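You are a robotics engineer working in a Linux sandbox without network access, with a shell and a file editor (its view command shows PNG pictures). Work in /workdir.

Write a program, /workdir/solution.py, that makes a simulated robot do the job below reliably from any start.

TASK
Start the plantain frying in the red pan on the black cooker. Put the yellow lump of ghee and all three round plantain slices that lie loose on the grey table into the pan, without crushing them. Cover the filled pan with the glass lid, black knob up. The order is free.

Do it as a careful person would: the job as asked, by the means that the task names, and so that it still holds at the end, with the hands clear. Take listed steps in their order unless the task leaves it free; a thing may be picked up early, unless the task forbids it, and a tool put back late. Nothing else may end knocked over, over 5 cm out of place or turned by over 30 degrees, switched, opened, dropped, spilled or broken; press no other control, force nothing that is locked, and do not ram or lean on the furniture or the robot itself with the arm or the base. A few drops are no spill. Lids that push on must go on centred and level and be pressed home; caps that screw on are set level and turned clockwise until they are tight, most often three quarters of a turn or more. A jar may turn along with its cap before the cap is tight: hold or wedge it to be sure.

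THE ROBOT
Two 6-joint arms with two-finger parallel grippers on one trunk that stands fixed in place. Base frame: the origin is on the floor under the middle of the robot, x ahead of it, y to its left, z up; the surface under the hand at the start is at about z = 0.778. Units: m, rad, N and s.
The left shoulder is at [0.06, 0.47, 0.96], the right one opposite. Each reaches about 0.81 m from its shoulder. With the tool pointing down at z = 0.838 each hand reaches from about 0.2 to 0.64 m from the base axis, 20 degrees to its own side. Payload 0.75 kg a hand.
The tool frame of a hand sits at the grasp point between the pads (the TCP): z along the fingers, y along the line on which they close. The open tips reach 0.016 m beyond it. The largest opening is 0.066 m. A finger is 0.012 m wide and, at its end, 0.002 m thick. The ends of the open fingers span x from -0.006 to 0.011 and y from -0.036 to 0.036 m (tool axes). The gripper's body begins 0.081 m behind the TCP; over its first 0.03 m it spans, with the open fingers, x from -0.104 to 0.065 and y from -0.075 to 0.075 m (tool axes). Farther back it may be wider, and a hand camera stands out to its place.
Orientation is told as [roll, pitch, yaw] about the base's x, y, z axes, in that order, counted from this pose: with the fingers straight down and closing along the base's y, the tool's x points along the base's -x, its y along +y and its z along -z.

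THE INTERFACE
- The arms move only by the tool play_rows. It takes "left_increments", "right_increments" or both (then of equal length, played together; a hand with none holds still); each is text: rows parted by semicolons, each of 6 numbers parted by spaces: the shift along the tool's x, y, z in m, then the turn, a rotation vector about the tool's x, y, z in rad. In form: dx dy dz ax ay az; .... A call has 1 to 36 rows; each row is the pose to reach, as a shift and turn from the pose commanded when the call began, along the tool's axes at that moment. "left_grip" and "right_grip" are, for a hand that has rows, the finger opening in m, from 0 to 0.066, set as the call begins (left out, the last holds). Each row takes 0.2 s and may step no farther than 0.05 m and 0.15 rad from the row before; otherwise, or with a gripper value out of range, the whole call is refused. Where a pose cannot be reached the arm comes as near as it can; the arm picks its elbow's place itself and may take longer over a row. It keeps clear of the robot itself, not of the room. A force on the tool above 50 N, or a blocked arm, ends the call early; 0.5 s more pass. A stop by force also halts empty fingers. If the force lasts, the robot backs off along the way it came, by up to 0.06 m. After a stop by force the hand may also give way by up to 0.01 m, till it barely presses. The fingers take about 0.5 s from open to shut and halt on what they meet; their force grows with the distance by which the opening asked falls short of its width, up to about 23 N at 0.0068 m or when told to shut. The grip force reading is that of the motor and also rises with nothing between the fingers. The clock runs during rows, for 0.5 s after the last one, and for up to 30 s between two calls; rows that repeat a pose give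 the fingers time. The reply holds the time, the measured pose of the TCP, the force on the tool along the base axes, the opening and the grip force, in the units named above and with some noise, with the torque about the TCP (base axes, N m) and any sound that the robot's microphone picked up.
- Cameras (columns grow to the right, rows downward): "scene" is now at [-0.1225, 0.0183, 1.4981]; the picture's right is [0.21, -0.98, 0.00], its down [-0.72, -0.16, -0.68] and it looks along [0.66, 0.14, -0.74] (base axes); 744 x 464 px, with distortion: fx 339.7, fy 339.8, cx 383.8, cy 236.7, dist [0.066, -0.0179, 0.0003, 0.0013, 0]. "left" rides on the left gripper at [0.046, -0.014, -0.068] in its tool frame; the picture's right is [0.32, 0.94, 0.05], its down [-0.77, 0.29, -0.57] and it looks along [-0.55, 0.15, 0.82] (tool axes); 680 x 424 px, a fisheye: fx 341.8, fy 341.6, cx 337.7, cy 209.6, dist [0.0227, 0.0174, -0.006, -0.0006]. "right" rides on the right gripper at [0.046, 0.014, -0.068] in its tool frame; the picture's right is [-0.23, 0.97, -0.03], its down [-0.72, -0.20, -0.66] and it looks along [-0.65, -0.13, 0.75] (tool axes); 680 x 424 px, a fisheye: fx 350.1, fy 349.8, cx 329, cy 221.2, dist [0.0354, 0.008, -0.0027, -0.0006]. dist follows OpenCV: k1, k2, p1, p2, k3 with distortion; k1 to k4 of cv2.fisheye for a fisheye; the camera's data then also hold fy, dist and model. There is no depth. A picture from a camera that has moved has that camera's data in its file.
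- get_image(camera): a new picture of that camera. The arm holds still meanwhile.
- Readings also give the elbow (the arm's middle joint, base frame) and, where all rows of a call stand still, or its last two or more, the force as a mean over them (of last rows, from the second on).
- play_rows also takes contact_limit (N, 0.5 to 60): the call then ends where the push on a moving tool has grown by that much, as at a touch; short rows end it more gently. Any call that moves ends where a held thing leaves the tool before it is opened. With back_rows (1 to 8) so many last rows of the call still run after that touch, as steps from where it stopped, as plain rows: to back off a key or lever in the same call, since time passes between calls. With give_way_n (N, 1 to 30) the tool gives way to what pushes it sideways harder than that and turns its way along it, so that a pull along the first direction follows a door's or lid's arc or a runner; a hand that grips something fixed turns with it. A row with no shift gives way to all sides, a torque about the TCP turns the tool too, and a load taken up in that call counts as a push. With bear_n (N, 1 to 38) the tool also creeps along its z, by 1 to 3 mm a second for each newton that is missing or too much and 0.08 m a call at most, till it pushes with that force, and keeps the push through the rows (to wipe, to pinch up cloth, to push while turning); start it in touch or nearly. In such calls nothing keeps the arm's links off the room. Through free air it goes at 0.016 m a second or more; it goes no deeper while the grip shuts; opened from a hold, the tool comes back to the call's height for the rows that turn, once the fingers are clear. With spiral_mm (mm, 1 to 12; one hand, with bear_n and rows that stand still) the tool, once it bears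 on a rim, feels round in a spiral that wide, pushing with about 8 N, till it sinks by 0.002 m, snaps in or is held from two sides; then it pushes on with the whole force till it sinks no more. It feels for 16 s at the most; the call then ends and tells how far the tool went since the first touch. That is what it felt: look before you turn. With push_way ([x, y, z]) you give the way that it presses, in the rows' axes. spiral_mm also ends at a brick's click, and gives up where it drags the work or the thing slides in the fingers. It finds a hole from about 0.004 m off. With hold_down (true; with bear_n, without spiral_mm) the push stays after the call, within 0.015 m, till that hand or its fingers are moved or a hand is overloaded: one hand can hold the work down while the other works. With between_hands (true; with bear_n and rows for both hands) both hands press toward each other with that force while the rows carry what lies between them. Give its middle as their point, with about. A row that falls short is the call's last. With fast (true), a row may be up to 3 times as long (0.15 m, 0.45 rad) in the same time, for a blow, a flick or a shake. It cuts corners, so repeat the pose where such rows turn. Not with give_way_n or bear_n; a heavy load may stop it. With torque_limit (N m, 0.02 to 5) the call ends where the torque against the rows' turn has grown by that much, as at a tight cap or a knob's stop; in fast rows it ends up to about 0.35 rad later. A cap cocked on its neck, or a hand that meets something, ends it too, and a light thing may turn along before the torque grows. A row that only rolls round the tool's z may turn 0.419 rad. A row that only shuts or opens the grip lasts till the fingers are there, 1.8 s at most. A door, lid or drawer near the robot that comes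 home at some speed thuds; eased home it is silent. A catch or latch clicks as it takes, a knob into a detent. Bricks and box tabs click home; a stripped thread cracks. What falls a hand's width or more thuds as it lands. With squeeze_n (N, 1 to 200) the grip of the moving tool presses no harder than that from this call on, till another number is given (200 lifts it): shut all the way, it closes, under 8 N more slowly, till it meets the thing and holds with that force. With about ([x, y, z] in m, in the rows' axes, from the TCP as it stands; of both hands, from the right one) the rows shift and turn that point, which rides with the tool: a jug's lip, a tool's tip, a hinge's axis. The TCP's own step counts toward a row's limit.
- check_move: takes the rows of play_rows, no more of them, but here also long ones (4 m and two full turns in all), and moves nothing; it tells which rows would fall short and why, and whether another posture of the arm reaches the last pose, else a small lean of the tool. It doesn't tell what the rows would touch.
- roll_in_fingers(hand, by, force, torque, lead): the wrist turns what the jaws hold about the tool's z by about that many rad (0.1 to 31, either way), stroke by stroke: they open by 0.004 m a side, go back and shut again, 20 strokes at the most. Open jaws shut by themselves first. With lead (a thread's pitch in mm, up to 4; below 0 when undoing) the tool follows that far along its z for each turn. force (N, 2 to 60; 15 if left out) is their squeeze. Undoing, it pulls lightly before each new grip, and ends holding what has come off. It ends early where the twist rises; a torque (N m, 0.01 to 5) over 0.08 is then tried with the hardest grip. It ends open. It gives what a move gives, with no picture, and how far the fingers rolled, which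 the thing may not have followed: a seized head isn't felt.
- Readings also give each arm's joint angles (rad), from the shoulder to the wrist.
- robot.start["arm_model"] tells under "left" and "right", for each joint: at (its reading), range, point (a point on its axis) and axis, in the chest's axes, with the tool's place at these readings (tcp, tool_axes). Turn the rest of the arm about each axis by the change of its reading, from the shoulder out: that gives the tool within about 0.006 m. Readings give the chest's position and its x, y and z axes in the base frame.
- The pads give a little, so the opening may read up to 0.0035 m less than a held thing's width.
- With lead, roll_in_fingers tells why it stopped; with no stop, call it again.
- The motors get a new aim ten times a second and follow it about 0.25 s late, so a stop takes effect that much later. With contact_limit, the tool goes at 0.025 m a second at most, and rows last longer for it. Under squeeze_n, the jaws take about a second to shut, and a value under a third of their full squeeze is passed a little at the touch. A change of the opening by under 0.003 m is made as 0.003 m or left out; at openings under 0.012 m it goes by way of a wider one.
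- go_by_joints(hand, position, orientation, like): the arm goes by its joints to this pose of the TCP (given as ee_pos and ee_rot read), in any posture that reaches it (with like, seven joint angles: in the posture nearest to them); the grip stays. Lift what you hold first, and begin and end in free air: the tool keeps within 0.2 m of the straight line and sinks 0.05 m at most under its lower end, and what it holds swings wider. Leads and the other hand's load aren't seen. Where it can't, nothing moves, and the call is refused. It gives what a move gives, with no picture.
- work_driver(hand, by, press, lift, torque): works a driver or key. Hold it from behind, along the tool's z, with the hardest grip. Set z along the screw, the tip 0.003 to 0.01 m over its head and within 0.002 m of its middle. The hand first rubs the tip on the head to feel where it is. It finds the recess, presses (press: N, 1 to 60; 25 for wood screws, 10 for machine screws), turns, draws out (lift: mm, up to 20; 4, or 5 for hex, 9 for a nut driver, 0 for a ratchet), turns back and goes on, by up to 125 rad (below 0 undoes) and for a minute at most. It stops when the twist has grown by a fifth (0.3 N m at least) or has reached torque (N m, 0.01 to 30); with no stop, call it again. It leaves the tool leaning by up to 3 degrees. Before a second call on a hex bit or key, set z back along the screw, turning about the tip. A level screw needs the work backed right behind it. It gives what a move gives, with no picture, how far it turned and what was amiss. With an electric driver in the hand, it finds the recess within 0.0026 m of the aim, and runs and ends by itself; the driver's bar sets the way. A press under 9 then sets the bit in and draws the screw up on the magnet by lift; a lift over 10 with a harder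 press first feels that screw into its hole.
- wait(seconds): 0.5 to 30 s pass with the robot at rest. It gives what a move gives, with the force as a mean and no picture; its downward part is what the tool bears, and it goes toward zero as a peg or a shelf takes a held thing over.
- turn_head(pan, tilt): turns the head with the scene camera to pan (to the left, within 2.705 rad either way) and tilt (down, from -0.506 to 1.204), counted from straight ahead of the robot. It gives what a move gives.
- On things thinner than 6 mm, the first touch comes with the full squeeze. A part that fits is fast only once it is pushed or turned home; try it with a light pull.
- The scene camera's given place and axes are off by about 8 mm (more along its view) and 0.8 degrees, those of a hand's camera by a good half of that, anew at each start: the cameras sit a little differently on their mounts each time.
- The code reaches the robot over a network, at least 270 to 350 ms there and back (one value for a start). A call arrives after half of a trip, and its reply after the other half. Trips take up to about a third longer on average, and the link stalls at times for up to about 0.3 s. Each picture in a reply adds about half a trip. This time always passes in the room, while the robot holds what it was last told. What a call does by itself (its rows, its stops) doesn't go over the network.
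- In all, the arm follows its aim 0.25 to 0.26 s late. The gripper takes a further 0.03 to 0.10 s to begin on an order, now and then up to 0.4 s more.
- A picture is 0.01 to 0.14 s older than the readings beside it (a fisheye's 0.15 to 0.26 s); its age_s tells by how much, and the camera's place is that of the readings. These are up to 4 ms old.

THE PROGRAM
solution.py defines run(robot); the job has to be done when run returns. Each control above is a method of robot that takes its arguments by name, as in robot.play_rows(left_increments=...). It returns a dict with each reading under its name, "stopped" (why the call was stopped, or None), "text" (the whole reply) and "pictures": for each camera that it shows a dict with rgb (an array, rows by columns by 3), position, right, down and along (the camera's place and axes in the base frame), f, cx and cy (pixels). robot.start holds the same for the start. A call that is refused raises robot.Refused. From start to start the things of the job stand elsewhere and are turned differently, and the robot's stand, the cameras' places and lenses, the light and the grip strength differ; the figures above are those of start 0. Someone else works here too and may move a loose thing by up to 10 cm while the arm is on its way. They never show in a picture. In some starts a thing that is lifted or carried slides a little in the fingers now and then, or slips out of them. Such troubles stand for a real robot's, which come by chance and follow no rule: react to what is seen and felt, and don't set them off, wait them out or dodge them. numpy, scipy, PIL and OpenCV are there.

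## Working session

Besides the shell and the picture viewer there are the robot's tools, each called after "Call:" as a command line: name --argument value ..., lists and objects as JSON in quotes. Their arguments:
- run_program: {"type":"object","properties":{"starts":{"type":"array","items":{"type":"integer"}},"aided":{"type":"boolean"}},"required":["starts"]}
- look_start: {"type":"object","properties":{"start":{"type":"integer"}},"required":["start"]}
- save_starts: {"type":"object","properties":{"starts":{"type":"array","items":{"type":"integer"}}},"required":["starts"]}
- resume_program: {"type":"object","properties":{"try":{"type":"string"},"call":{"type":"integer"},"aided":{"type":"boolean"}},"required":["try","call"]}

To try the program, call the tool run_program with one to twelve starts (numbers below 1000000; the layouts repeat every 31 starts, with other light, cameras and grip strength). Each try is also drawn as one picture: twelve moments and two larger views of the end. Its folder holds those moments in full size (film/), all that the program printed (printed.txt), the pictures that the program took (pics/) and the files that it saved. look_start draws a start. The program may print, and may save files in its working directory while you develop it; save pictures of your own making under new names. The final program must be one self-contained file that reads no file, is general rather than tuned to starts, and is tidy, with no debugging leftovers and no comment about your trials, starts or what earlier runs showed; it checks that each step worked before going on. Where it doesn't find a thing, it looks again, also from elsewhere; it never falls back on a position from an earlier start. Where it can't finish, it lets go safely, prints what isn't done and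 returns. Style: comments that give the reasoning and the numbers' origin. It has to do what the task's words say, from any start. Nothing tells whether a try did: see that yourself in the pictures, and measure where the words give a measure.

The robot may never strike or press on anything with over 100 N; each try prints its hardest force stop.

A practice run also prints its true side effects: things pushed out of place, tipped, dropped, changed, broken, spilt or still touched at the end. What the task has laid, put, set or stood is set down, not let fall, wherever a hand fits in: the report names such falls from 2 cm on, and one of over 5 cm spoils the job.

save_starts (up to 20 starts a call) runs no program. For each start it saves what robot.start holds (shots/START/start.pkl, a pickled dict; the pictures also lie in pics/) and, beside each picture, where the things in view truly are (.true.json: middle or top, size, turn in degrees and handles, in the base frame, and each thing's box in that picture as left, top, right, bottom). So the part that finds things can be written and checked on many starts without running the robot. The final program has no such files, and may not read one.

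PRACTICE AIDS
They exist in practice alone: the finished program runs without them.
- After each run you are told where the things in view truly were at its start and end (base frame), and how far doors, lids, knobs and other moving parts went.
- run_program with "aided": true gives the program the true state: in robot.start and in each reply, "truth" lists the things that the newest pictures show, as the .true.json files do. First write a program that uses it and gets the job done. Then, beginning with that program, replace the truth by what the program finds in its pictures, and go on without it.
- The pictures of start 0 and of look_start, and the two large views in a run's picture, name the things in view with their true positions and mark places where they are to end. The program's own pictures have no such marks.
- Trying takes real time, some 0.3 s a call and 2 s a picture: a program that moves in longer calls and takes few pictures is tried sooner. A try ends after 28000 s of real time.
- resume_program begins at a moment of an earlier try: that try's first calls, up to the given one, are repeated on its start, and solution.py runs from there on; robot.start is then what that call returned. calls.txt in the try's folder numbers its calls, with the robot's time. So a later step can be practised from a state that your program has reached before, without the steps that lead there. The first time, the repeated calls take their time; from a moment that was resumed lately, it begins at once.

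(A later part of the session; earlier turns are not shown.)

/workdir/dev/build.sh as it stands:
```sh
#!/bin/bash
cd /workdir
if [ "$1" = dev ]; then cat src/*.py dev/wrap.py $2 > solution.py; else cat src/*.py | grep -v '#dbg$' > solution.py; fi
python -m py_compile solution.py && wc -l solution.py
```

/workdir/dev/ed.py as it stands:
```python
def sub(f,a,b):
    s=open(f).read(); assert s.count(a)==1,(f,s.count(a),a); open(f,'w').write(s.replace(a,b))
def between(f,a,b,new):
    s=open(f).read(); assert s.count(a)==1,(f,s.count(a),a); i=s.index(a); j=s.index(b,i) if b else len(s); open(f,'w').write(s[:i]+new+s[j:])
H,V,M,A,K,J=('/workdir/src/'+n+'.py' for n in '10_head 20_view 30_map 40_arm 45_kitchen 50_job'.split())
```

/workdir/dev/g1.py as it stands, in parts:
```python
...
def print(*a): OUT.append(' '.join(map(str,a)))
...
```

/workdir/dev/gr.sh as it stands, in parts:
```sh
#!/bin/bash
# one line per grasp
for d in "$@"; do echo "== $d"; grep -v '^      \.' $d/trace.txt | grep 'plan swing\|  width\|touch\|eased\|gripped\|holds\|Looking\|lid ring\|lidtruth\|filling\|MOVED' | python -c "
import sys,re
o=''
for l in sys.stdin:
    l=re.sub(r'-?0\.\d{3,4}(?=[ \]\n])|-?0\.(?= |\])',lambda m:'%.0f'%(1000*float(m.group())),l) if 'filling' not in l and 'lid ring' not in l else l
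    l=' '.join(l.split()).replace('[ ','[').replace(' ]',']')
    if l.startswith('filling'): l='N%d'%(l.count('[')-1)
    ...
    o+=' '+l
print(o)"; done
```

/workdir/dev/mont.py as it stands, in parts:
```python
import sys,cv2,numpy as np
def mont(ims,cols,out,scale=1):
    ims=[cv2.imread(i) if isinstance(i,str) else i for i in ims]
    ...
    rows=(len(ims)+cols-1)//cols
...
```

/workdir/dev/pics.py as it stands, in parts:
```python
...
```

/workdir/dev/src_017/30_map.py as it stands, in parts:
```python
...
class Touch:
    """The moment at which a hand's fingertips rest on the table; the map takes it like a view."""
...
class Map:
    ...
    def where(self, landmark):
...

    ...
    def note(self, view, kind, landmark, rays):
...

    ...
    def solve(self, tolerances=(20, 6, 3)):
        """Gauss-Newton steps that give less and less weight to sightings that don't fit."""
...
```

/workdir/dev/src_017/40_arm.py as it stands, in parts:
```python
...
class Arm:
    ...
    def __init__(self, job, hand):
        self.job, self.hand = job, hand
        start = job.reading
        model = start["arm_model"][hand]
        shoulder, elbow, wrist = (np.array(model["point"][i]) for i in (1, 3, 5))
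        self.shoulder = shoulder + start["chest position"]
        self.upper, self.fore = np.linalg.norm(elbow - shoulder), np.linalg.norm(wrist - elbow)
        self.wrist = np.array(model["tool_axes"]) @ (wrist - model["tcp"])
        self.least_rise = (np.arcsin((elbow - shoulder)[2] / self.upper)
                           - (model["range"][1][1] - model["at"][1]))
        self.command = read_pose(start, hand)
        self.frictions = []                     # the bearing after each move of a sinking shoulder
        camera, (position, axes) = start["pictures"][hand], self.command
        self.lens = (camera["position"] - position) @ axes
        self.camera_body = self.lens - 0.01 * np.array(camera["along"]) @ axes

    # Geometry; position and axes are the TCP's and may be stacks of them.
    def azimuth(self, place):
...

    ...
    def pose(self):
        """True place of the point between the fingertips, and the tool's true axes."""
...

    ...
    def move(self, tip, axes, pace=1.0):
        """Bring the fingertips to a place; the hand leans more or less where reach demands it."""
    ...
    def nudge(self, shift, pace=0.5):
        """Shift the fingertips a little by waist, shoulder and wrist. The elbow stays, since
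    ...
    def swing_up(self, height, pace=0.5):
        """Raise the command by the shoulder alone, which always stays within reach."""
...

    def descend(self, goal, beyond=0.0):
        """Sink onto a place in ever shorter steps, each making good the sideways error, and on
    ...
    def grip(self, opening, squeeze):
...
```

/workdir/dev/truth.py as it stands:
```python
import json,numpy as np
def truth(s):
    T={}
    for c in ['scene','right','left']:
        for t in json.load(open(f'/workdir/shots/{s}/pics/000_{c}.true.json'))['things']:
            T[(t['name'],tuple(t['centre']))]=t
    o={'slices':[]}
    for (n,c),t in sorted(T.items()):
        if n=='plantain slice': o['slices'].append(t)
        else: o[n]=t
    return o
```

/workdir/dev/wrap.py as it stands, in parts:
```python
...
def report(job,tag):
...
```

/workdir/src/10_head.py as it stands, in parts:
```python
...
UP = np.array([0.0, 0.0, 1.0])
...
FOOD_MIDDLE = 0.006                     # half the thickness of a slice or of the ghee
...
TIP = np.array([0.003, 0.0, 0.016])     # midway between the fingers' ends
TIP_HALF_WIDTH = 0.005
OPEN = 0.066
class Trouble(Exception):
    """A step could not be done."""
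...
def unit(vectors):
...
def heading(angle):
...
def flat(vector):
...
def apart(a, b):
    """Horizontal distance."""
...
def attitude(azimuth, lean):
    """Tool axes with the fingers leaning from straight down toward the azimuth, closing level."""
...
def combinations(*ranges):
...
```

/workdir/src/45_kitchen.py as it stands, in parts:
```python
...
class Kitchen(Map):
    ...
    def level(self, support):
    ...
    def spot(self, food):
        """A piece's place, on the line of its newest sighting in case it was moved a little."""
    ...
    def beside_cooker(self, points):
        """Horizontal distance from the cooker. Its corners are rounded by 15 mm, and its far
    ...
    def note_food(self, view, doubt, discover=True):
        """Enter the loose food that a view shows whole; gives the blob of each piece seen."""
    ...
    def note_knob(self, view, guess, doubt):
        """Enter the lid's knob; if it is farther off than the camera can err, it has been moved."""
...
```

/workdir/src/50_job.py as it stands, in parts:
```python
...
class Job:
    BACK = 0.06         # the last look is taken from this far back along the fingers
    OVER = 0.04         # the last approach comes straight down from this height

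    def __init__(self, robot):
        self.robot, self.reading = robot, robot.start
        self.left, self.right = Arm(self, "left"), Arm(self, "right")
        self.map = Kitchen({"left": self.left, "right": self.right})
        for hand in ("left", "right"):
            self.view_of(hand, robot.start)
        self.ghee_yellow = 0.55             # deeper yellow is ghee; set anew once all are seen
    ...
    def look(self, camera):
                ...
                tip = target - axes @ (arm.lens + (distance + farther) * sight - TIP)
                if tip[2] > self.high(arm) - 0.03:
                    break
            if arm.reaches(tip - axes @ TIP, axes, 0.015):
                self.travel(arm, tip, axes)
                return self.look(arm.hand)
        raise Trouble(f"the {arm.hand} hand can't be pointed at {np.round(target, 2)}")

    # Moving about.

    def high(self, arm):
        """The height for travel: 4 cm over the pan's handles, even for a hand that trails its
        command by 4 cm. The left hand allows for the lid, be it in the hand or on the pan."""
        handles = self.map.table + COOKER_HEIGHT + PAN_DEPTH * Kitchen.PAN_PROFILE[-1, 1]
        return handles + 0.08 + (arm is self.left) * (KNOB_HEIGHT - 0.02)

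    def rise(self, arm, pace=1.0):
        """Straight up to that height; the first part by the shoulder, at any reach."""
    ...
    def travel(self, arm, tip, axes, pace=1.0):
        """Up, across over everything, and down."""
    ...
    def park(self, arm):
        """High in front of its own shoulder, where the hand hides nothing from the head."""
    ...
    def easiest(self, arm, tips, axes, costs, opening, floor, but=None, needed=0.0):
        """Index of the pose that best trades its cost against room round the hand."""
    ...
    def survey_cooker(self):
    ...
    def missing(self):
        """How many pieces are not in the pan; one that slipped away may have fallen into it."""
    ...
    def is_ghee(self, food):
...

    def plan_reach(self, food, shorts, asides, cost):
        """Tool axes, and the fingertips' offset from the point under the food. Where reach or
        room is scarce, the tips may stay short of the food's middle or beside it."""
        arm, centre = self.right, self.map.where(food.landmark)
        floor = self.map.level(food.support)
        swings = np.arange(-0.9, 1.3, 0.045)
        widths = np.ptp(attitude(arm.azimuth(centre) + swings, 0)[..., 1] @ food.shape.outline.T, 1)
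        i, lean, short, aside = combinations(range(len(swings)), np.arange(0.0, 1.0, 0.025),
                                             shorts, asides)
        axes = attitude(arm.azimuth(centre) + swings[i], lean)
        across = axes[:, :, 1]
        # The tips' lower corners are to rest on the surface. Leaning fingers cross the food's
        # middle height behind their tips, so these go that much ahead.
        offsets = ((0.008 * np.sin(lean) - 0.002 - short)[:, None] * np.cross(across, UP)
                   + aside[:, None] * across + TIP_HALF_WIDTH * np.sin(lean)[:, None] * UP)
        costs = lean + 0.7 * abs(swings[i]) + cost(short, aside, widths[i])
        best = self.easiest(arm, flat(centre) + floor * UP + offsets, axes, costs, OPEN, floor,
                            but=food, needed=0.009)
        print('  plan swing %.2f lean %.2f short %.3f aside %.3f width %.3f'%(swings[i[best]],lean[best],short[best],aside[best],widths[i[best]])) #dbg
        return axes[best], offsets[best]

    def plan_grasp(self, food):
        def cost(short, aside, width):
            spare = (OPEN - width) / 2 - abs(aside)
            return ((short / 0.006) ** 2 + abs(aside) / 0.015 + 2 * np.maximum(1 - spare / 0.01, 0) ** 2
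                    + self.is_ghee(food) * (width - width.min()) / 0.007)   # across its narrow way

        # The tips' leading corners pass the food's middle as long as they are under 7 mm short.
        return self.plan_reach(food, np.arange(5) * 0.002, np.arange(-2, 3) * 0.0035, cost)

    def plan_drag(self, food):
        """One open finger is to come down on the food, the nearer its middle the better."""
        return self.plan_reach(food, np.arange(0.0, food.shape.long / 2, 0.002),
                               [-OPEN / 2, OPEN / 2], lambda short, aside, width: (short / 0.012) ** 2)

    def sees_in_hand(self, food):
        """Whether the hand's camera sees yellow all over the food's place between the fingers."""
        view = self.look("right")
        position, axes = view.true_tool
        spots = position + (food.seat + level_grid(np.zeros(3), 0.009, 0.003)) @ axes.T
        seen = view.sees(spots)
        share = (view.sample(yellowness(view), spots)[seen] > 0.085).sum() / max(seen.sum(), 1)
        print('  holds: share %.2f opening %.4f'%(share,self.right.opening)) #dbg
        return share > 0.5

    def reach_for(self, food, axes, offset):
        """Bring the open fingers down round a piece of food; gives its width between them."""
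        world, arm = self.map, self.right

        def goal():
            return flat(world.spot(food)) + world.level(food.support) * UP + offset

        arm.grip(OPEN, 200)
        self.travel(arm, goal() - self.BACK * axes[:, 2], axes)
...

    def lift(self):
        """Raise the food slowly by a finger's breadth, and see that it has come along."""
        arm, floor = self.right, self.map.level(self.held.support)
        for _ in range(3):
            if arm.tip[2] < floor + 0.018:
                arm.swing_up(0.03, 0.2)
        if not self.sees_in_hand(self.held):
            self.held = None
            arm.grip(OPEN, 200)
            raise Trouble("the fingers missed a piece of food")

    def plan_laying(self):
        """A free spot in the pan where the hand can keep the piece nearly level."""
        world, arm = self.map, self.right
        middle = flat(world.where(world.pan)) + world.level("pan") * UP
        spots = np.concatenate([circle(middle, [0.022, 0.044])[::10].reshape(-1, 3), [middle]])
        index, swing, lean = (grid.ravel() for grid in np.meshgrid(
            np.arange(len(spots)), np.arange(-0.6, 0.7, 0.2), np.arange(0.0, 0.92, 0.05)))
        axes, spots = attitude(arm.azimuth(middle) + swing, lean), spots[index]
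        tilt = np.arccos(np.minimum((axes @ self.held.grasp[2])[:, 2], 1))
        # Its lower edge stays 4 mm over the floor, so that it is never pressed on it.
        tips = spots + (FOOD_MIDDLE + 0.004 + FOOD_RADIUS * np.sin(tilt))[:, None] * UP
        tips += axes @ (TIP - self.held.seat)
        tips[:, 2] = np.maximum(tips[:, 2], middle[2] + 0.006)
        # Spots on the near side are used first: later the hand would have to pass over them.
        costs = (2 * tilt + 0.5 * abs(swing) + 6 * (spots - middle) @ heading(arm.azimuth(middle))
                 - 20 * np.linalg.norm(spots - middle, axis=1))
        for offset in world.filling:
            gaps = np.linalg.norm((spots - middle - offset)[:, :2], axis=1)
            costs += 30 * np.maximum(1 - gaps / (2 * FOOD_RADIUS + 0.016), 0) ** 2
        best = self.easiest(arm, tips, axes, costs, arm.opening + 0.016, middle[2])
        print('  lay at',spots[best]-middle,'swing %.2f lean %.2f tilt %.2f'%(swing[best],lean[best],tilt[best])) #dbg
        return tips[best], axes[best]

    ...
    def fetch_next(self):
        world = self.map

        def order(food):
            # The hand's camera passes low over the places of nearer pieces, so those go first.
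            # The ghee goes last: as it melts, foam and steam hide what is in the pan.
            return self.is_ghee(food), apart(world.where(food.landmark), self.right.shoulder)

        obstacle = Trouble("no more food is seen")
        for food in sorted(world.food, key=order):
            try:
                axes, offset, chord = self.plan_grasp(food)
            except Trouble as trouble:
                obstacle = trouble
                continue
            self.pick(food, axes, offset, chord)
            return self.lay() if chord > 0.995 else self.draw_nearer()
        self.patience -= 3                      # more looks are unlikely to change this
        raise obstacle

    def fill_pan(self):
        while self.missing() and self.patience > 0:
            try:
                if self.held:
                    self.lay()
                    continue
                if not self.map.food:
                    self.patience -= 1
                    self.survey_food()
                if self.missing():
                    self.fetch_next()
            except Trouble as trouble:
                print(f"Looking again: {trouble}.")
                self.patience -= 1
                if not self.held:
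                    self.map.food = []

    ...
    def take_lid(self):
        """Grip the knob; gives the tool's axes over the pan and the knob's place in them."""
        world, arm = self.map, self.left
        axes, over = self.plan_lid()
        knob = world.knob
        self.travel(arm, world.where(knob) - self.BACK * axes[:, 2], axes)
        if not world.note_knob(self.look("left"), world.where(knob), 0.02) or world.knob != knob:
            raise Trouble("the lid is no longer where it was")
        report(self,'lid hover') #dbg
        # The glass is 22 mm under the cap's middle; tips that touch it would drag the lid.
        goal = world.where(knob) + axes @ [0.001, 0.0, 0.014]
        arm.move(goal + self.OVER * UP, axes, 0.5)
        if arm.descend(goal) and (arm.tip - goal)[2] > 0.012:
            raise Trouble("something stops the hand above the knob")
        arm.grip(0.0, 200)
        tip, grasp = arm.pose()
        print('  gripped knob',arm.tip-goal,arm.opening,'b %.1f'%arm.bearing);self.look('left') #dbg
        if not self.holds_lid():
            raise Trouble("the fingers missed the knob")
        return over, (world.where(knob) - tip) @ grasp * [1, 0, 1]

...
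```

```bash
cd /workdir/dev && python - <<'E'
from ed import *
between(J,"    def reach_for","    def lift",'''    def aim(self, food, offset):
        return flat(self.map.spot(food)) + self.map.level(food.support) * UP + offset

    def hover(self, food, axes, offset):
        """See that a piece is still there and go over it; gives its width between the fingers."""
        world, arm = self.map, self.right
        self.travel(arm, self.aim(food, offset) - self.BACK * axes[:, 2], axes)
        view = self.look("right")
        blob = world.note_food(view, 0.02, discover=False).get(food)
        if blob is None:
            raise Trouble("a piece of food is no longer where it was")
        world.solve()
        report(self,'hover') #dbg
        # Measured square to the line of sight, the piece's thickness doesn't add to its width.
        sight, rays = world.spot(food) - view.origin, blob.outline - view.origin
        width = np.ptp(rays @ axes[:, 1] / (rays @ sight)) * (sight @ sight)
        print('  width %.4f ghee %s'%(width,self.is_ghee(food))) #dbg
        arm.move(self.aim(food, offset) + self.OVER * UP, axes, 0.5)
        return width

    def feel_for_table(self, food, offset):
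        """The ghee is a low dome that only tips right at the table can hold. So they feel for
        the table, which also corrects the map; if that moves the aim, they come down anew."""
        world, arm = self.map, self.right
        for again in range(3):
            if again:
                arm.swing_up(0.055)
            aim = self.aim(food, offset)
            if not arm.descend(aim, 0.015) or (arm.tip - aim)[2] > 0.014:
                raise Trouble("the fingertips don't find the table")
            print('  touch at',arm.tip-aim,'b %.1f'%arm.bearing) #dbg
            world.note(Touch("right", self.reading), "touch", None, None)
            world.solve()
            if apart(arm.tip, self.aim(food, offset)) < 0.004:
                break
        # Tips that press on the table don't slide. This is half of the shoulder's friction,
        # which takes the load off them but doesn't lift them yet.
        arm.swing_up(0.02)
        print('  eased',arm.tip-self.aim(food, offset),'b %.1f'%arm.bearing) #dbg

    def pick(self, food, axes, offset):
        world, arm = self.map, self.right
        width = self.hover(food, axes, offset)
        if food.support == "cooker":            # nothing may press on the cooker's keys
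            arm.descend(self.aim(food, offset) + 0.003 * UP)
        else:
            self.feel_for_table(food, offset)
        tip, food.grasp = arm.pose()
        food.seat = TIP + (world.spot(food) - tip) @ food.grasp * [1, 0, 1]
        if not self.sees_in_hand(food):
            raise Trouble("a piece of food is not between the fingers")
        self.held = food
        world.food.remove(food)
        # The ghee yields even to the lightest force, and a slice does so in time. So the opening
        # stops the fingers too: 3.5 mm for the pads' give, and 2 mm a side to nip the food.
        # Tips that still drag on the table get more force, yet less than the 7 N that dent food.
        for squeeze in (1.8, 3.2, 4.5, 4.5):
            arm.grip(width - 0.0075, squeeze)
            print('  gripped',arm.tip-self.aim(food, offset),'opening',arm.opening,'b %.1f'%arm.bearing) #dbg
            if arm.opening < width - 0.001:
                break
            arm.swing_up(0.003, 0.1)
        self.look('right') #dbg

    def drag(self, food, axes, offset):
        """Lay a fingertip on a piece that can't be taken where it lies, and draw it out from
        behind the cooker or nearer."""
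        world, arm = self.map, self.right
        self.hover(food, axes, offset)
        arm.descend(self.aim(food, offset) + 0.004 * UP)
        world.food = []
        tip, axes = arm.pose()
        print('  drawn from',arm.tip-self.aim(food, offset),'b %.1f'%arm.bearing);self.look('right') #dbg
        if world.beside_cooker(world.spot(food)) < 0.1:
            arm.nudge(0.045 * heading(arm.azimuth(tip) - np.pi / 2), 0.15)
        else:
            arm.move(tip - 0.04 * heading(arm.azimuth(tip) + 0.5) + 0.015 * UP, axes, 0.15)
        print('  drawn',arm.tip-tip,'b %.1f'%arm.bearing);self.look('right') #dbg

''')
between(J,"        obstacle = Trouble(","        self.patience -= 3",'''        obstacle = Trouble("no more food is seen")
        for food in sorted(world.food, key=order):
            for plan, act in ((self.plan_grasp, self.pick), (self.plan_drag, self.drag)):
                try:
                    axes, offset = plan(food)
                except Trouble as trouble:
                    obstacle = trouble
                else:
                    return act(food, axes, offset)
''')
sub(J,'''        index, swing, lean = (grid.ravel() for grid in np.meshgrid(
            np.arange(len(spots)), np.arange(-0.6, 0.7, 0.2), np.arange(0.0, 0.92, 0.05)))
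''','''        index, swing, lean = combinations(range(len(spots)), np.arange(-0.6, 0.7, 0.2),
                                          np.arange(0.0, 0.92, 0.05))
''')
sub('gr.sh',"\\|eased","\\|drawn\\|eased")
E
cat > foodonly.py <<'E'
def _run(robot):
    job=Job(robot);job.patience=10;job.survey_cooker();job.fill_pan();job.park(job.right);print('Missing',job.missing())
E
cd .. && dev/build.sh dev dev/foodonly.py
```

```text
1570 solution.py
```

Call:
run_program --starts '[45,47,14,16]' --aided true

```text
start 45: the program ran to its end; ended at 375 s after 245 calls; force stops 0; side effects: none; picture: runs/018_start45/film.png
truly, at the start (base frame, m): ghee lump middle [0.713, -0.159, 0.789]; red kadai pan middle [0.49, -0.024, 0.886], turned -107.0 degrees; plantain slice middle [0.72, -0.239, 0.785]; plantain slice middle [0.703, -0.311, 0.787]; plantain slice middle [0.773, -0.193, 0.786]; glass pan lid middle [0.488, 0.45, 0.811], turned -54.0 degrees; lock key middle [0.39, -0.182, 0.839], slid to -0.0 (shut 0.0, open 0.001); timer key middle [0.415, -0.18, 0.839], slid to -0.0 (shut 0.0, open 0.001); down key middle [0.437, -0.178, 0.839], slid to -0.0 (shut 0.0, open 0.001); up key middle [0.551, -0.169, 0.839], slid to -0.0 (shut 0.0, open 0.001); induction cooker middle [0.477, -0.019, 0.81], turned 5.0 degrees
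truly, at the end (base frame, m): red kadai pan middle [0.49, -0.024, 0.886], turned -106.0 degrees; plantain slice middle [0.466, 0.01, 0.849]; plantain slice middle [0.525, -0.002, 0.851]; plantain slice middle [0.485, -0.07, 0.85]; glass pan lid middle [0.488, 0.45, 0.811], turned -54.0 degrees; socket switch middle [0.389, 0.792, 0.97], turned to 8.0 degrees (shut -8.0, open 8.0); induction cooker cord middle [0.497, 0.44, 0.805]; induction cooker plug middle [0.463, 0.796, 0.97], turned 5.0 degrees
truly, parts that move: lock key slides from 0 (shut) to 1 (open) mm: -0 at the start, -0 to -0 on the way, -0 at the end; timer key slides from 0 (shut) to 1 (open) mm: -0 at the start, -0 to -0 on the way, -0 at the end; down key slides from 0 (shut) to 1 (open) mm: -0 at the start, -0 to -0 on the way, -0 at the end; up key slides from 0 (shut) to 1 (open) mm: -0 at the start, -0 to -0 on the way, -0 at the end; socket switch turns from -8 (shut) to 8 (open) degrees: 8 at the start, 8 to 8 on the way, 8 at the end; menu key slides from 0 (shut) to 1 (open) mm: -0 at the start, -0 to -0 on the way, -0 at the end; power key slides from 0 (shut) to 1 (open) mm: -0 at the start, -0 to -0 on the way, -0 at the end
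Looking again: the fingers missed a piece of food.
Missing 0

start 47: the program ran to its end; ended at 418 s after 263 calls; force stops 0; side effects: none; picture: runs/018_start47/film.png
truly, at the start (base frame, m): ghee lump middle [0.656, -0.071, 0.782]; red kadai pan middle [0.427, 0.022, 0.879], turned -144.0 degrees; plantain slice middle [0.665, -0.15, 0.778]; plantain slice middle [0.649, -0.223, 0.78]; plantain slice middle [0.717, -0.103, 0.778]; glass pan lid middle [0.435, 0.533, 0.804], turned 174.0 degrees; lock key middle [0.334, -0.099, 0.832], slid to -0.0 (shut 0.0, open 0.001); timer key middle [0.358, -0.097, 0.832], slid to -0.0 (shut 0.0, open 0.001); down key middle [0.381, -0.094, 0.832], slid to -0.0 (shut 0.0, open 0.001); induction cooker middle [0.419, 0.066, 0.803], turned 6.0 degrees
truly, at the end (base frame, m): ghee lump middle [0.685, -0.101, 0.781]; red kadai pan middle [0.427, 0.022, 0.879], turned -144.0 degrees; plantain slice middle [0.402, 0.055, 0.842]; plantain slice middle [0.46, 0.045, 0.844]; plantain slice middle [0.736, -0.098, 0.778]; glass pan lid middle [0.435, 0.533, 0.804], turned 174.0 degrees; induction cooker cord middle [0.438, 0.521, 0.801]
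truly, parts that move: lock key slides from 0 (shut) to 1 (open) mm: -0 at the start, -0 to -0 on the way, -0 at the end; timer key slides from 0 (shut) to 1 (open) mm: -0 at the start, -0 to -0 on the way, -0 at the end; down key slides from 0 (shut) to 1 (open) mm: -0 at the start, -0 to -0 on the way, -0 at the end; up key slides from 0 (shut) to 1 (open) mm: -0 at the start, -0 to -0 on the way, -0 at the end; menu key slides from 0 (shut) to 1 (open) mm: -0 at the start, -0 to -0 on the way, -0 at the end; power key slides from 0 (shut) to 1 (open) mm: -0 at the start, -0 to -0 on the way, -0 at the end
Looking again: a piece of food is no longer where it was.
Looking again: a piece of food is no longer where it was.
Missing 2

start 14: the program ran to its end; ended at 413 s after 260 calls; force stops 0; side effects: none; picture: runs/018_start14/film.png
truly, at the start (base frame, m): ghee lump middle [0.713, -0.159, 0.789]; red kadai pan middle [0.49, -0.024, 0.886], turned -107.0 degrees; plantain slice middle [0.72, -0.239, 0.785]; plantain slice middle [0.703, -0.311, 0.787]; plantain slice middle [0.773, -0.193, 0.786]; glass pan lid middle [0.488, 0.45, 0.811], turned -54.0 degrees; lock key middle [0.39, -0.182, 0.839], slid to -0.0 (shut 0.0, open 0.001); timer key middle [0.415, -0.18, 0.839], slid to -0.0 (shut 0.0, open 0.001); down key middle [0.437, -0.178, 0.839], slid to -0.0 (shut 0.0, open 0.001); induction cooker middle [0.477, -0.019, 0.81], turned 5.0 degrees
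truly, at the end (base frame, m): ghee lump middle [0.713, -0.159, 0.789]; red kadai pan middle [0.49, -0.024, 0.886], turned -107.0 degrees; plantain slice middle [0.466, 0.009, 0.849]; plantain slice middle [0.526, -0.001, 0.851]; plantain slice middle [0.785, -0.192, 0.786]; glass pan lid middle [0.488, 0.45, 0.811], turned -54.0 degrees; socket switch middle [0.389, 0.792, 0.97], turned to 8.0 degrees (shut -8.0, open 8.0); induction cooker cord middle [0.497, 0.44, 0.805]; induction cooker plug middle [0.463, 0.796, 0.97], turned 5.0 degrees
truly, parts that move: lock key slides from 0 (shut) to 1 (open) mm: -0 at the start, -0 to -0 on the way, -0 at the end; timer key slides from 0 (shut) to 1 (open) mm: -0 at the start, -0 to -0 on the way, -0 at the end; down key slides from 0 (shut) to 1 (open) mm: -0 at the start, -0 to -0 on the way, -0 at the end; socket switch turns from -8 (shut) to 8 (open) degrees: 8 at the start, 8 to 8 on the way, 8 at the end; up key slides from 0 (shut) to 1 (open) mm: -0 at the start, -0 to -0 on the way, -0 at the end; menu key slides from 0 (shut) to 1 (open) mm: -0 at the start, -0 to -0 on the way, -0 at the end; power key slides from 0 (shut) to 1 (open) mm: -0 at the start, -0 to -0 on the way, -0 at the end
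Looking again: a piece of food is no longer where it was.
Looking again: a piece of food is no longer where it was.
Looking again: a piece of food is no longer where it was.
Missing 2

start 16: the program ran to its end; ended at 308 s after 193 calls; force stops 0; side effects: slice is still touched; picture: runs/018_start16/film.png
truly, at the start (base frame, m): ghee lump middle [0.656, -0.071, 0.782]; red kadai pan middle [0.427, 0.022, 0.879], turned -144.0 degrees; plantain slice middle [0.665, -0.15, 0.778]; plantain slice middle [0.649, -0.223, 0.78]; plantain slice middle [0.717, -0.103, 0.778]; glass pan lid middle [0.435, 0.533, 0.804], turned 174.0 degrees; lock key middle [0.334, -0.099, 0.832], slid to -0.0 (shut 0.0, open 0.001); timer key middle [0.358, -0.097, 0.832], slid to -0.0 (shut 0.0, open 0.001); down key middle [0.381, -0.094, 0.832], slid to -0.0 (shut 0.0, open 0.001); induction cooker middle [0.419, 0.066, 0.803], turned 6.0 degrees
truly, at the end (base frame, m): ghee lump middle [0.656, -0.071, 0.782]; red kadai pan middle [0.427, 0.022, 0.879], turned -144.0 degrees; plantain slice middle [0.401, 0.054, 0.842]; plantain slice middle [0.46, 0.042, 0.844]; plantain slice middle [0.308, -0.436, 1.193]; glass pan lid middle [0.435, 0.533, 0.804], turned 174.0 degrees; induction cooker cord middle [0.438, 0.521, 0.801]
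truly, parts that move: lock key slides from 0 (shut) to 1 (open) mm: -0 at the start, -0 to -0 on the way, -0 at the end; timer key slides from 0 (shut) to 1 (open) mm: -0 at the start, -0 to -0 on the way, -0 at the end; down key slides from 0 (shut) to 1 (open) mm: -0 at the start, -0 to -0 on the way, -0 at the end; up key slides from 0 (shut) to 1 (open) mm: -0 at the start, -0 to -0 on the way, -0 at the end; menu key slides from 0 (shut) to 1 (open) mm: -0 at the start, -0 to -0 on the way, -0 at the end; power key slides from 0 (shut) to 1 (open) mm: -0 at the start, -0 to -0 on the way, -0 at the end
Looking again: the right arm halted: stopped in row 1 (right hand): the held thing left the tool; the commanded pose is now the measured one.
Looking again: the right arm halted: stopped in row 1 (right hand): the held thing left the tool; the commanded pose is now the measured one.
Looking again: the fingers missed a piece of food.
Looking again: a piece of food is no longer where it was.
Looking again: a piece of food is no longer where it was.
Missing 2
```

```bash
cd /workdir && dev/gr.sh runs/018_start{45,47,14,16} | sed 's/Looking again: the right arm halted: stopped in row . (right hand): the held thing left the tool; the commanded pose is now the measured one./LEFT/g; s/Looking again: a piece of food is no longer where it was./GONE/' | awk '/^==/{n=0} {n++} n==1||n>4' | cut -c1-240; for s in 14 16; do grep -A1 'drawn\|gripped' runs/018_start$s/trace.txt | grep pic | tr -d '\n' | sed 's/ call [0-9]* right//g'; echo; done
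```

```text
== runs/018_start45
sw -0.09 lean 0.93 short 4 aside -33 w 36 w 36  drawn from [1 -0 8] b 5.0 drawn [-30 -24 -1] b 0.1 N2 
sw 0.32 lean 0.90 w 37 w 37  T [2 2 -0] b 5.1 E [3 1 0] b -1.5 h 0.94 o 66 G [3 0 0] o 33 b 0.1 h 0.86 o 32 h 0.69 o 32 N3 
sw 0.50 lean 0.93 short 14 aside -33 w 45 w 44 GHEE drawn from [0 1 5] b 5.2 drawn [15 -36 -2] b 4.1 N3 
sw 0.50 lean 0.93 short 2 aside 0 w 49 w 51 GHEE T [-1 -1 -1] b 6.0 E [-0 0 1] b 0.1 h 1.00 o 66 G [0 0 2] o 44 b 0.3 h 0.02 o 44 Looking again: the fingers missed a piece of food. N3 
sw 0.50 lean 0.93 short 2 aside 0 w 50 w 51 GHEE T [-0 -0 -2] b 6.5 E [1 -0 1] b -0.8 h 1.00 o 66 G [0 1 0] o 58 b 1.1 G [-0 1 0] o 54 b -0.3 G [0 1 1] o 43 b -1.1 h 0.98 o 43 h 1.00 o 43 N4
== runs/018_start47
sw 0.09 lean 0.83 w 41 w 42  T [0 1 1] b 5.2 E [2 1 1] b -1.0 h 0.96 o 66 G [3 0 2] o 35 b 0.1 h 0.88 o 35 h 0.86 o 35 N2 
sw -0.09 lean 0.85 short 10 aside -33 w 38 w 37  drawn from [1 0 8] b 4.6 drawn [-30 -28 -8] b -1.5 N2 
sw -0.09 lean 0.85 short 14 aside -33 w 38 w 38  drawn from [1 0 7] b 5.6 drawn [-30 -27 -6] b -1.0 N2 
sw -0.09 lean 0.85 short 22 aside -33 w 39 w 38  drawn from [-0 0 3] b 2.3 drawn [-29 -26 -4] b -1.4 N2 
sw -0.13 lean 0.85 short 22 aside -33 w 38 GONE N2 
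sw -0.13 lean 0.85 short 22 aside -33 w 38 w 38  drawn from [1 0 3] b 2.8 drawn [-29 -25 -4] b -1.0 N2 
sw -0.09 lean 0.88 short 22 aside -33 w 39 w 38  drawn from [1 -0 4] b 3.5 drawn [-29 -26 -5] b -0.5 N2 
sw 0.36 lean 0.88 short 12 aside -33 w 45 w 43 GHEE drawn from [-0 1 4] b 4.1 drawn [22 -38 -3] b 3.3
== runs/018_start14
sw 0.23 lean 0.85 w 40 w 41  T [0 -0 0] b 4.7 E [0 -0 1] b 1.2 h 0.94 o 66 G [1 -1 1] o 35 b 0.4 h 0.86 o 35 h 0.86 o 35 N2 
sw -0.04 lean 0.88 short 8 aside -33 w 37 w 36  drawn from [-0 1 8] b 4.7 drawn [-33 -22 -7] b -1.2 N2 
sw -0.13 lean 0.90 short 14 aside -33 w 38 w 37  drawn from [1 0 7] b 5.0 drawn [-32 -22 -7] b -2.2 N2 
sw -0.13 lean 0.88 short 22 aside -33 w 38 w 37  drawn from [-0 -0 3] b 2.8 drawn [-31 -22 -4] b -1.3 N2 
sw -0.18 lean 0.90 short 22 aside -33 w 38 w 37  drawn from [-0 -1 5] b 3.1 drawn [-31 -23 -6] b -1.8 N2 
sw -0.18 lean 0.90 short 22 aside -33 w 38 GONE N2 
sw -0.13 lean 0.90 short 22 aside -33 w 37 w 37  drawn from [-0 -1 5] b 3.4 drawn [-31 -23 -5] b -1.6 N2 
sw 0.45 lean 0.88 short 18 aside -33 w 45 GONE
== runs/018_start16
sw 0.14 lean 0.83 w 39 w 40  T [2 -0 0] b 5.4 E [3 -1 1] b -1.8 h 0.94 o 66 G [4 -2 2] o 34 b -0.5 h 0.88 o 34 h 0.86 o 34 N2 
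sw -0.04 lean 0.90 short 10 aside -33 w 37 GONE N2 
sw -0.13 lean 0.90 short 4 aside -33 w 37 GONE N2 
sw -0.13 lean 0.90 short 4 aside -33 w 38 w 37  drawn from [1 0 9] b 4.8 drawn [-27 -28 -1] b -0.1 N2 
sw 0.23 lean 0.88 w 38 w 38  T [0 2 0] b 4.5 E [2 1 1] b -1.6 h 0.88 o 66 G [2 2 2] o 31 b 0.8
  [pic 10]  [pic 22]  [pic 28]  [pic 29]  [pic 35]  [pic 36]  [pic 42]  [pic 43]  [pic 49]  [pic 50]  [pic 61]  [pic 62]
  [pic 10]  [pic 24]  [pic 40]  [pic 41]  [pic 48]
```

```bash
cd /workdir && grep -v '^      \.' runs/018_start16/trace.txt | sed -n '/pic 26 /,/pic 52 /p' | grep -v report | cut -c1-110 | awk 'NR<6||NR>42' | head -40; python dev/pics.py 3 0.64 0 018_16:28,40,41,48-50
```

```text
  [pic 26 call 104 scene]
  rim scene 98 [-0.      0.0001  0.    ] 0.1178
  [pic 27 call 105 right]
  holds: share 0.86 opening 0.0338
  release at [-0.0013 -0.0003 -0.0013] b 1.4
  [pic 40 call 160 right]
  drawn [-0.0272 -0.0277 -0.0011] b -0.1
  [pic 41 call 162 right]
  [pic 42 call 167 scene]
  rim scene 116 [0.0001 0.0001 0.    ] 0.1180
  new food scene table [ 0.6974 -0.1361  0.7863] 38/47 y0.31
  [pic 43 call 170 right]
  rim right 68 [ 0.0007 -0.0004  0.    ] 0.1180
  filling [[0.036, 0.025], [-0.026, 0.032]]
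  [pic 44 call 173 right]
  food shift [-0.3385 -0.3967 -0.34  ] matched 1 of 1
  new food right table [ 0.6638 -0.0728  0.7865] 42/54 y0.67
  [pic 45 call 176 right]
  food shift [ 0.0282 -0.7186 -0.8268] matched 2 of 2
  easiest cost 1.43 room 0.0198 0.0212
  plan swing 0.23 lean 0.88 short 0.000 aside 0.000 width 0.038
  [pic 46 call 179 right]
  food shift [ 0.8321 -0.9841  0.2759] matched 1 of 2
  width 0.0376 ghee False
  touch at [0.0004 0.0021 0.0003] b 4.5
  eased [0.0025 0.0014 0.0014] b -1.6
  [pic 47 call 187 right]
  holds: share 0.88 opening 0.0659
  gripped [0.0022 0.0025 0.0022] opening 0.0314 b 0.8
  [pic 48 call 189 right]
Missing 2Traceback (most recent call last):
  File "/workdir/dev/pics.py", line 12, in <module>
    c,p=list(P[i-1].items())[0];im=p['rgb'][...,::-1].copy()
             ~^^^^^
IndexError: list index out of range
```

View /workdir/dev/m1.png

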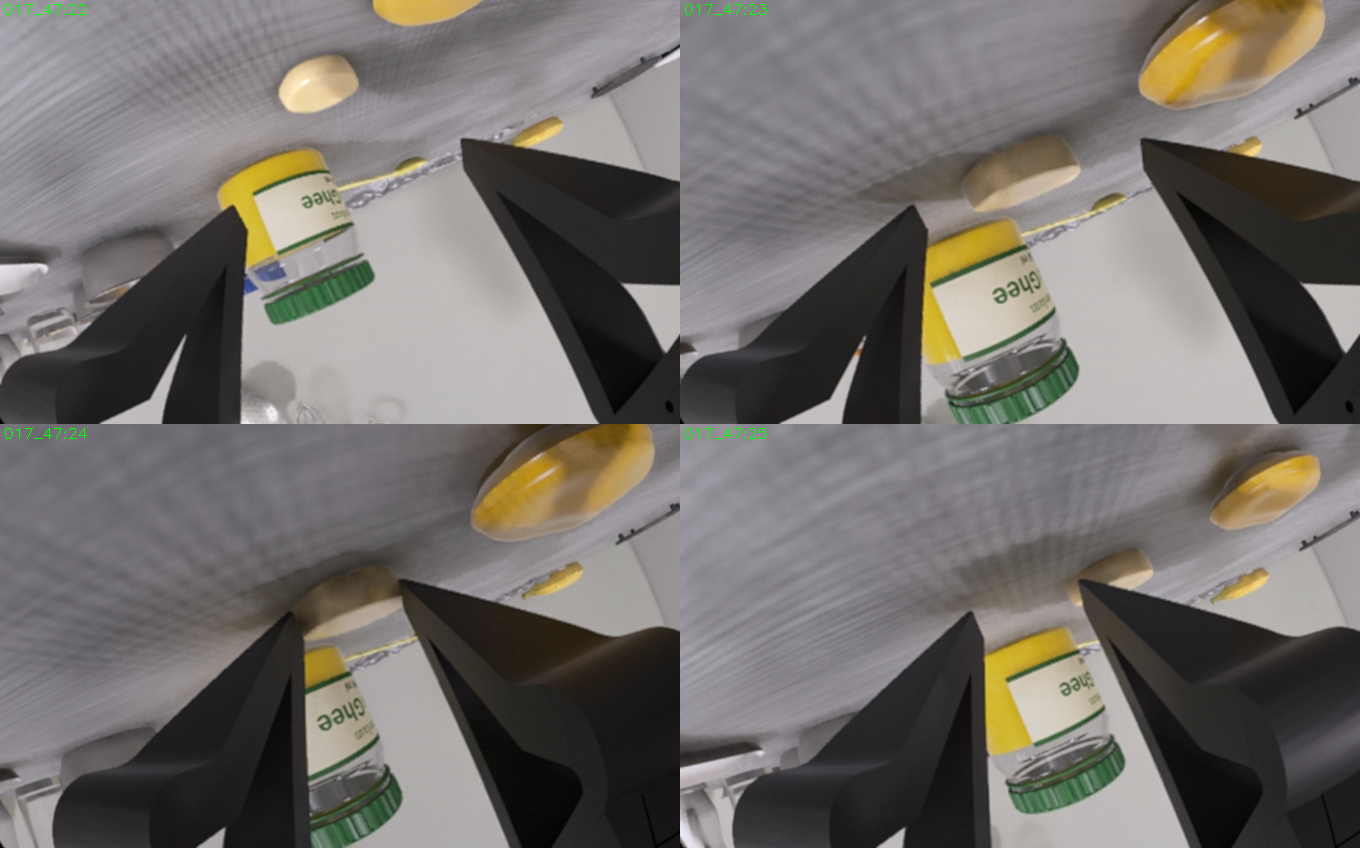

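```bash
cd /workdir && for f in 018_start16 018_start14 018_start47 017_start17; do echo $f $(grep -v '^      \.' runs/$f/trace.txt | grep -B2 'no longer' | grep -o 'pic [0-9]*'); done; a=$(grep -v '^      \.' runs/018_start16/trace.txt | grep -B2 'no longer' | grep -o 'pic [0-9]*' | head -1 | cut -c5-); b=$(grep -v '^      \.' runs/018_start14/trace.txt | grep -B2 'no longer' | grep -o 'pic [0-9]*' | cut -c5- | head -2 | paste -sd,); c=$(grep -v '^      \.' runs/017_start17/trace.txt | grep -B2 'no longer' | grep -o 'pic [0-9]*' | head -1 | cut -c5-); python dev/pics.py 3 0.64 0 018_16:$a,40 018_14:28,$b 017_17:$c
```

```text
018_start16 pic 29 pic 34
018_start14 pic 15 pic 55 pic 67
018_start47 pic 15 pic 48
017_start17 pic 24
```

View /workdir/dev/m1.png

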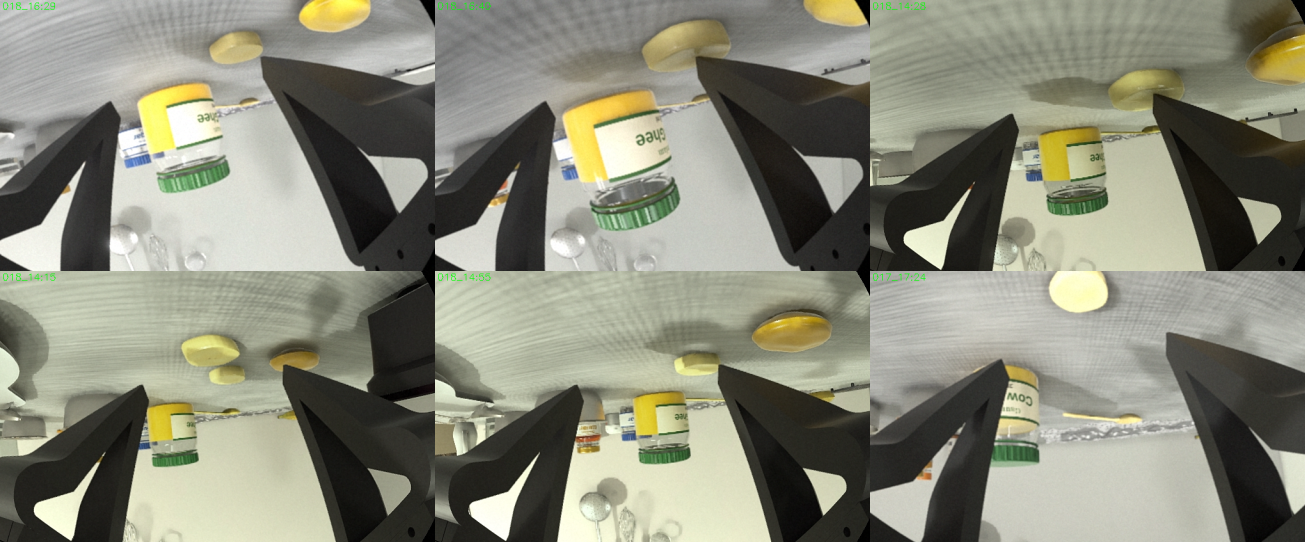

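```bash
cd /workdir; for s in 47 14; do grep -B1 'aside -0.033' runs/018_start$s/trace.txt | head -2; grep -B1 'drawn from' runs/018_start$s/trace.txt | head -1 | cut -c1-200; grep 'report hover' runs/018_start$s/trace.txt | sed -n 4p;  done; cd dev; python - <<'E'
from ed import *
sub(A,'''        self.camera_body = self.lens - 0.01 * np.array(camera["along"]) @ axes
''','''        along, down = (np.array(camera[way]) @ axes for way in ("along", "down"))
        self.camera_body = self.lens - 0.01 * along
        self.sight = unit(along - 0.43 * down)  # between the picture's top and the fingertips
''')
sub(J,'''    # Moving about.
''','''    def look_closely(self, arm, target, axes):
        """Picture a thing from just short of the pose in which it is to be taken, where the arm
        errs alike. Beyond a lean of 0.65 rad, things would hide one another."""
        lean, distance = combinations(np.arange(0.0, 1.0, 0.025), np.arange(0.16, 0.3, 0.01))
        poses = attitude(np.arctan2(-axes[0, 1], axes[1, 1]), lean)
        tips = target + poses @ (TIP - arm.lens) - distance[:, None] * (poses @ arm.sight)
        costs = 8 * abs(lean - min(np.arccos(-axes[2, 2]), 0.65)) + 30 * distance
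        best = self.easiest(arm, tips, poses, costs, OPEN, self.map.table)
        print('  close look lean %.2f distance %.2f'%(lean[best],distance[best])) #dbg
        self.travel(arm, tips[best], poses[best])
        return self.look(arm.hand)

    # Moving about.
''')
sub(J,'''        self.travel(arm, self.aim(food, offset) - self.BACK * axes[:, 2], axes)
        view = self.look("right")
''','''        view = self.look_closely(arm, world.spot(food), axes)
''')
sub(J,'''        self.travel(arm, world.where(knob) - self.BACK * axes[:, 2], axes)
        if not world.note_knob(self.look("left"), world.where(knob), 0.02) or world.knob != knob:
''','''        view = self.look_closely(arm, world.where(knob), axes)
        if not world.note_knob(view, world.where(knob), 0.02) or world.knob != knob:
''')
sub(J,"    BACK = 0.06         # the last look is taken from this far back along the fingers\n","")
sub(J,"np.arccos(-axes[2, 2]), 0.65)","np.arcsin(-axes[2, 0]), 0.65)")
sub(J,"    def plan_reach(self, food, shorts, asides, cost):","    def plan_reach(self, food, height, shorts, asides, cost):")
sub(J,"aside[:, None] * across + TIP_HALF_WIDTH * np.sin(lean)[:, None] * UP)","aside[:, None] * across + (height + TIP_HALF_WIDTH * np.sin(lean))[:, None] * UP)")
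sub(J,"self.plan_reach(food, np.arange(5)","self.plan_reach(food, 0.0, np.arange(5)")
between(J,"    def plan_drag","    def sees_in_hand",'''    def plan_drag(self, food):
        """One open finger is to come down on the food; near its edge, a slice would slip away."""
        return self.plan_reach(food, FOOD_MIDDLE, np.arange(11) * 0.002, [-OPEN / 2, OPEN / 2],
                               lambda short, aside, width: (8 * short / food.shape.long) ** 2)

''')
sub(J,"arm.descend(self.aim(food, offset) + 0.004 * UP)\n        world.food = []","arm.descend(self.aim(food, offset), 0.002)\n        world.food = []")
sub(J,"while self.missing() and self.patience > 0:","while self.missing() and self.patience > (-3 if self.held else 0):")
E
python - <<'E'
import sys;sys.path.insert(0,'/workdir/dev')
from g1 import *
builtins.print(attitude(.3,.5).round(2), np.arctan2(-attitude(.3,.5)[0,1],attitude(.3,.5)[1,1]))
E
python g1.py 14 16 | tr '|' '\n'
```

```text
  easiest cost 2.38 room 0.0173 0.0164
  plan swing -0.09 lean 0.85 short 0.010 aside -0.033 width 0.038
      . 162.8 r 1 cmd [ 0.7199 -0.1506  0.7962] err [-0.4  2.6  0.3] [ 0.5 -0.2 -0.2] b 4.6 w 0.066 0.1 q [0.463, 1.173, 0.0, 0.707, -0.068, 0.428, 0.096] None
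  report hover table 6.1 corner [ 4.8 -8.3  5.6] pan [ 6.8 -7.4  7.5] [ 9.3 -7.9  4.3] [  8.1 -10.1   6.5]
  easiest cost 2.45 room 0.0139 0.0163
  plan swing -0.04 lean 0.88 short 0.008 aside -0.033 width 0.037
      . 170.4 r 1 cmd [ 0.7638 -0.2205  0.8091] err [ 0.7 -1.4  0.1] [ 0.5  0.1 -0.7] b 4.7 w 0.0658 0.2 q [0.344, 1.203, 0.0, 0.635, -0.045, 0.407, 0.077] None
  report hover table 5.5 corner [-5.3 -3.   5. ] pan [-3.9 -2.2  7.6] [-1.8 -3.5  3.6] [-2.9 -4.7  4.9]
[[-0.84 -0.3   0.46]
 [-0.26  0.96  0.14]
 [-0.48  0.   -0.88]] 0.3
14 
 r 0.662 0s cost 0.73 room 0.0282 0.0456 swing 0.00 lean 0.73 
 r 0.699 0s cost 1.23 room 0.0190 0.0212 swing 0.23 lean 0.85 
 r 0.765 DRAG 0s cost 3.87 room 0.0141 0.0132 swing -0.18 lean 0.95 short 0.006 aside -0.033 
 r 0.723 DRAG 0s cost 6.66 room 0.0095 0.0132 swing 0.45 lean 0.95 short 0.012 aside -0.033
16 
 r 0.639 0s cost 0.59 room 0.0343 0.0794 swing 0.00 lean 0.58 
 r 0.684 0s cost 1.01 room 0.0179 0.0363 swing 0.09 lean 0.80 
 r 0.753 DRAG 0s cost 1.62 room 0.0218 0.0229 swing -0.04 lean 0.93 aside -0.033 
 r 0.717 DRAG 0s cost 2.68 room 0.0113 0.0126 swing 0.41 lean 0.98 short 0.002 aside -0.033
```

```bash
cd /workdir && cat > dev/foodonly.py <<'E'
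def _run(robot):
    job=Job(robot);job.patience=12
    x=_T['red kadai pan']['centre'][0]
    if x<0.415:
        F=200 if x<0.37 else 6;g=job.right.grip
        def grip(o,s):
            g(o,s)
            if s<5: g(0.0,F);job.reading=robot.wait(seconds=2);print('Squeezed',F,job.right.opening,job.reading['right_grasp_force']);job.look('right')
        job.right.grip=grip;job.patience=5
    job.survey_cooker();job.fill_pan();job.park(job.right);print('Missing',job.missing())
E
dev/build.sh dev dev/foodonly.py
```

```text
1590 solution.py
```

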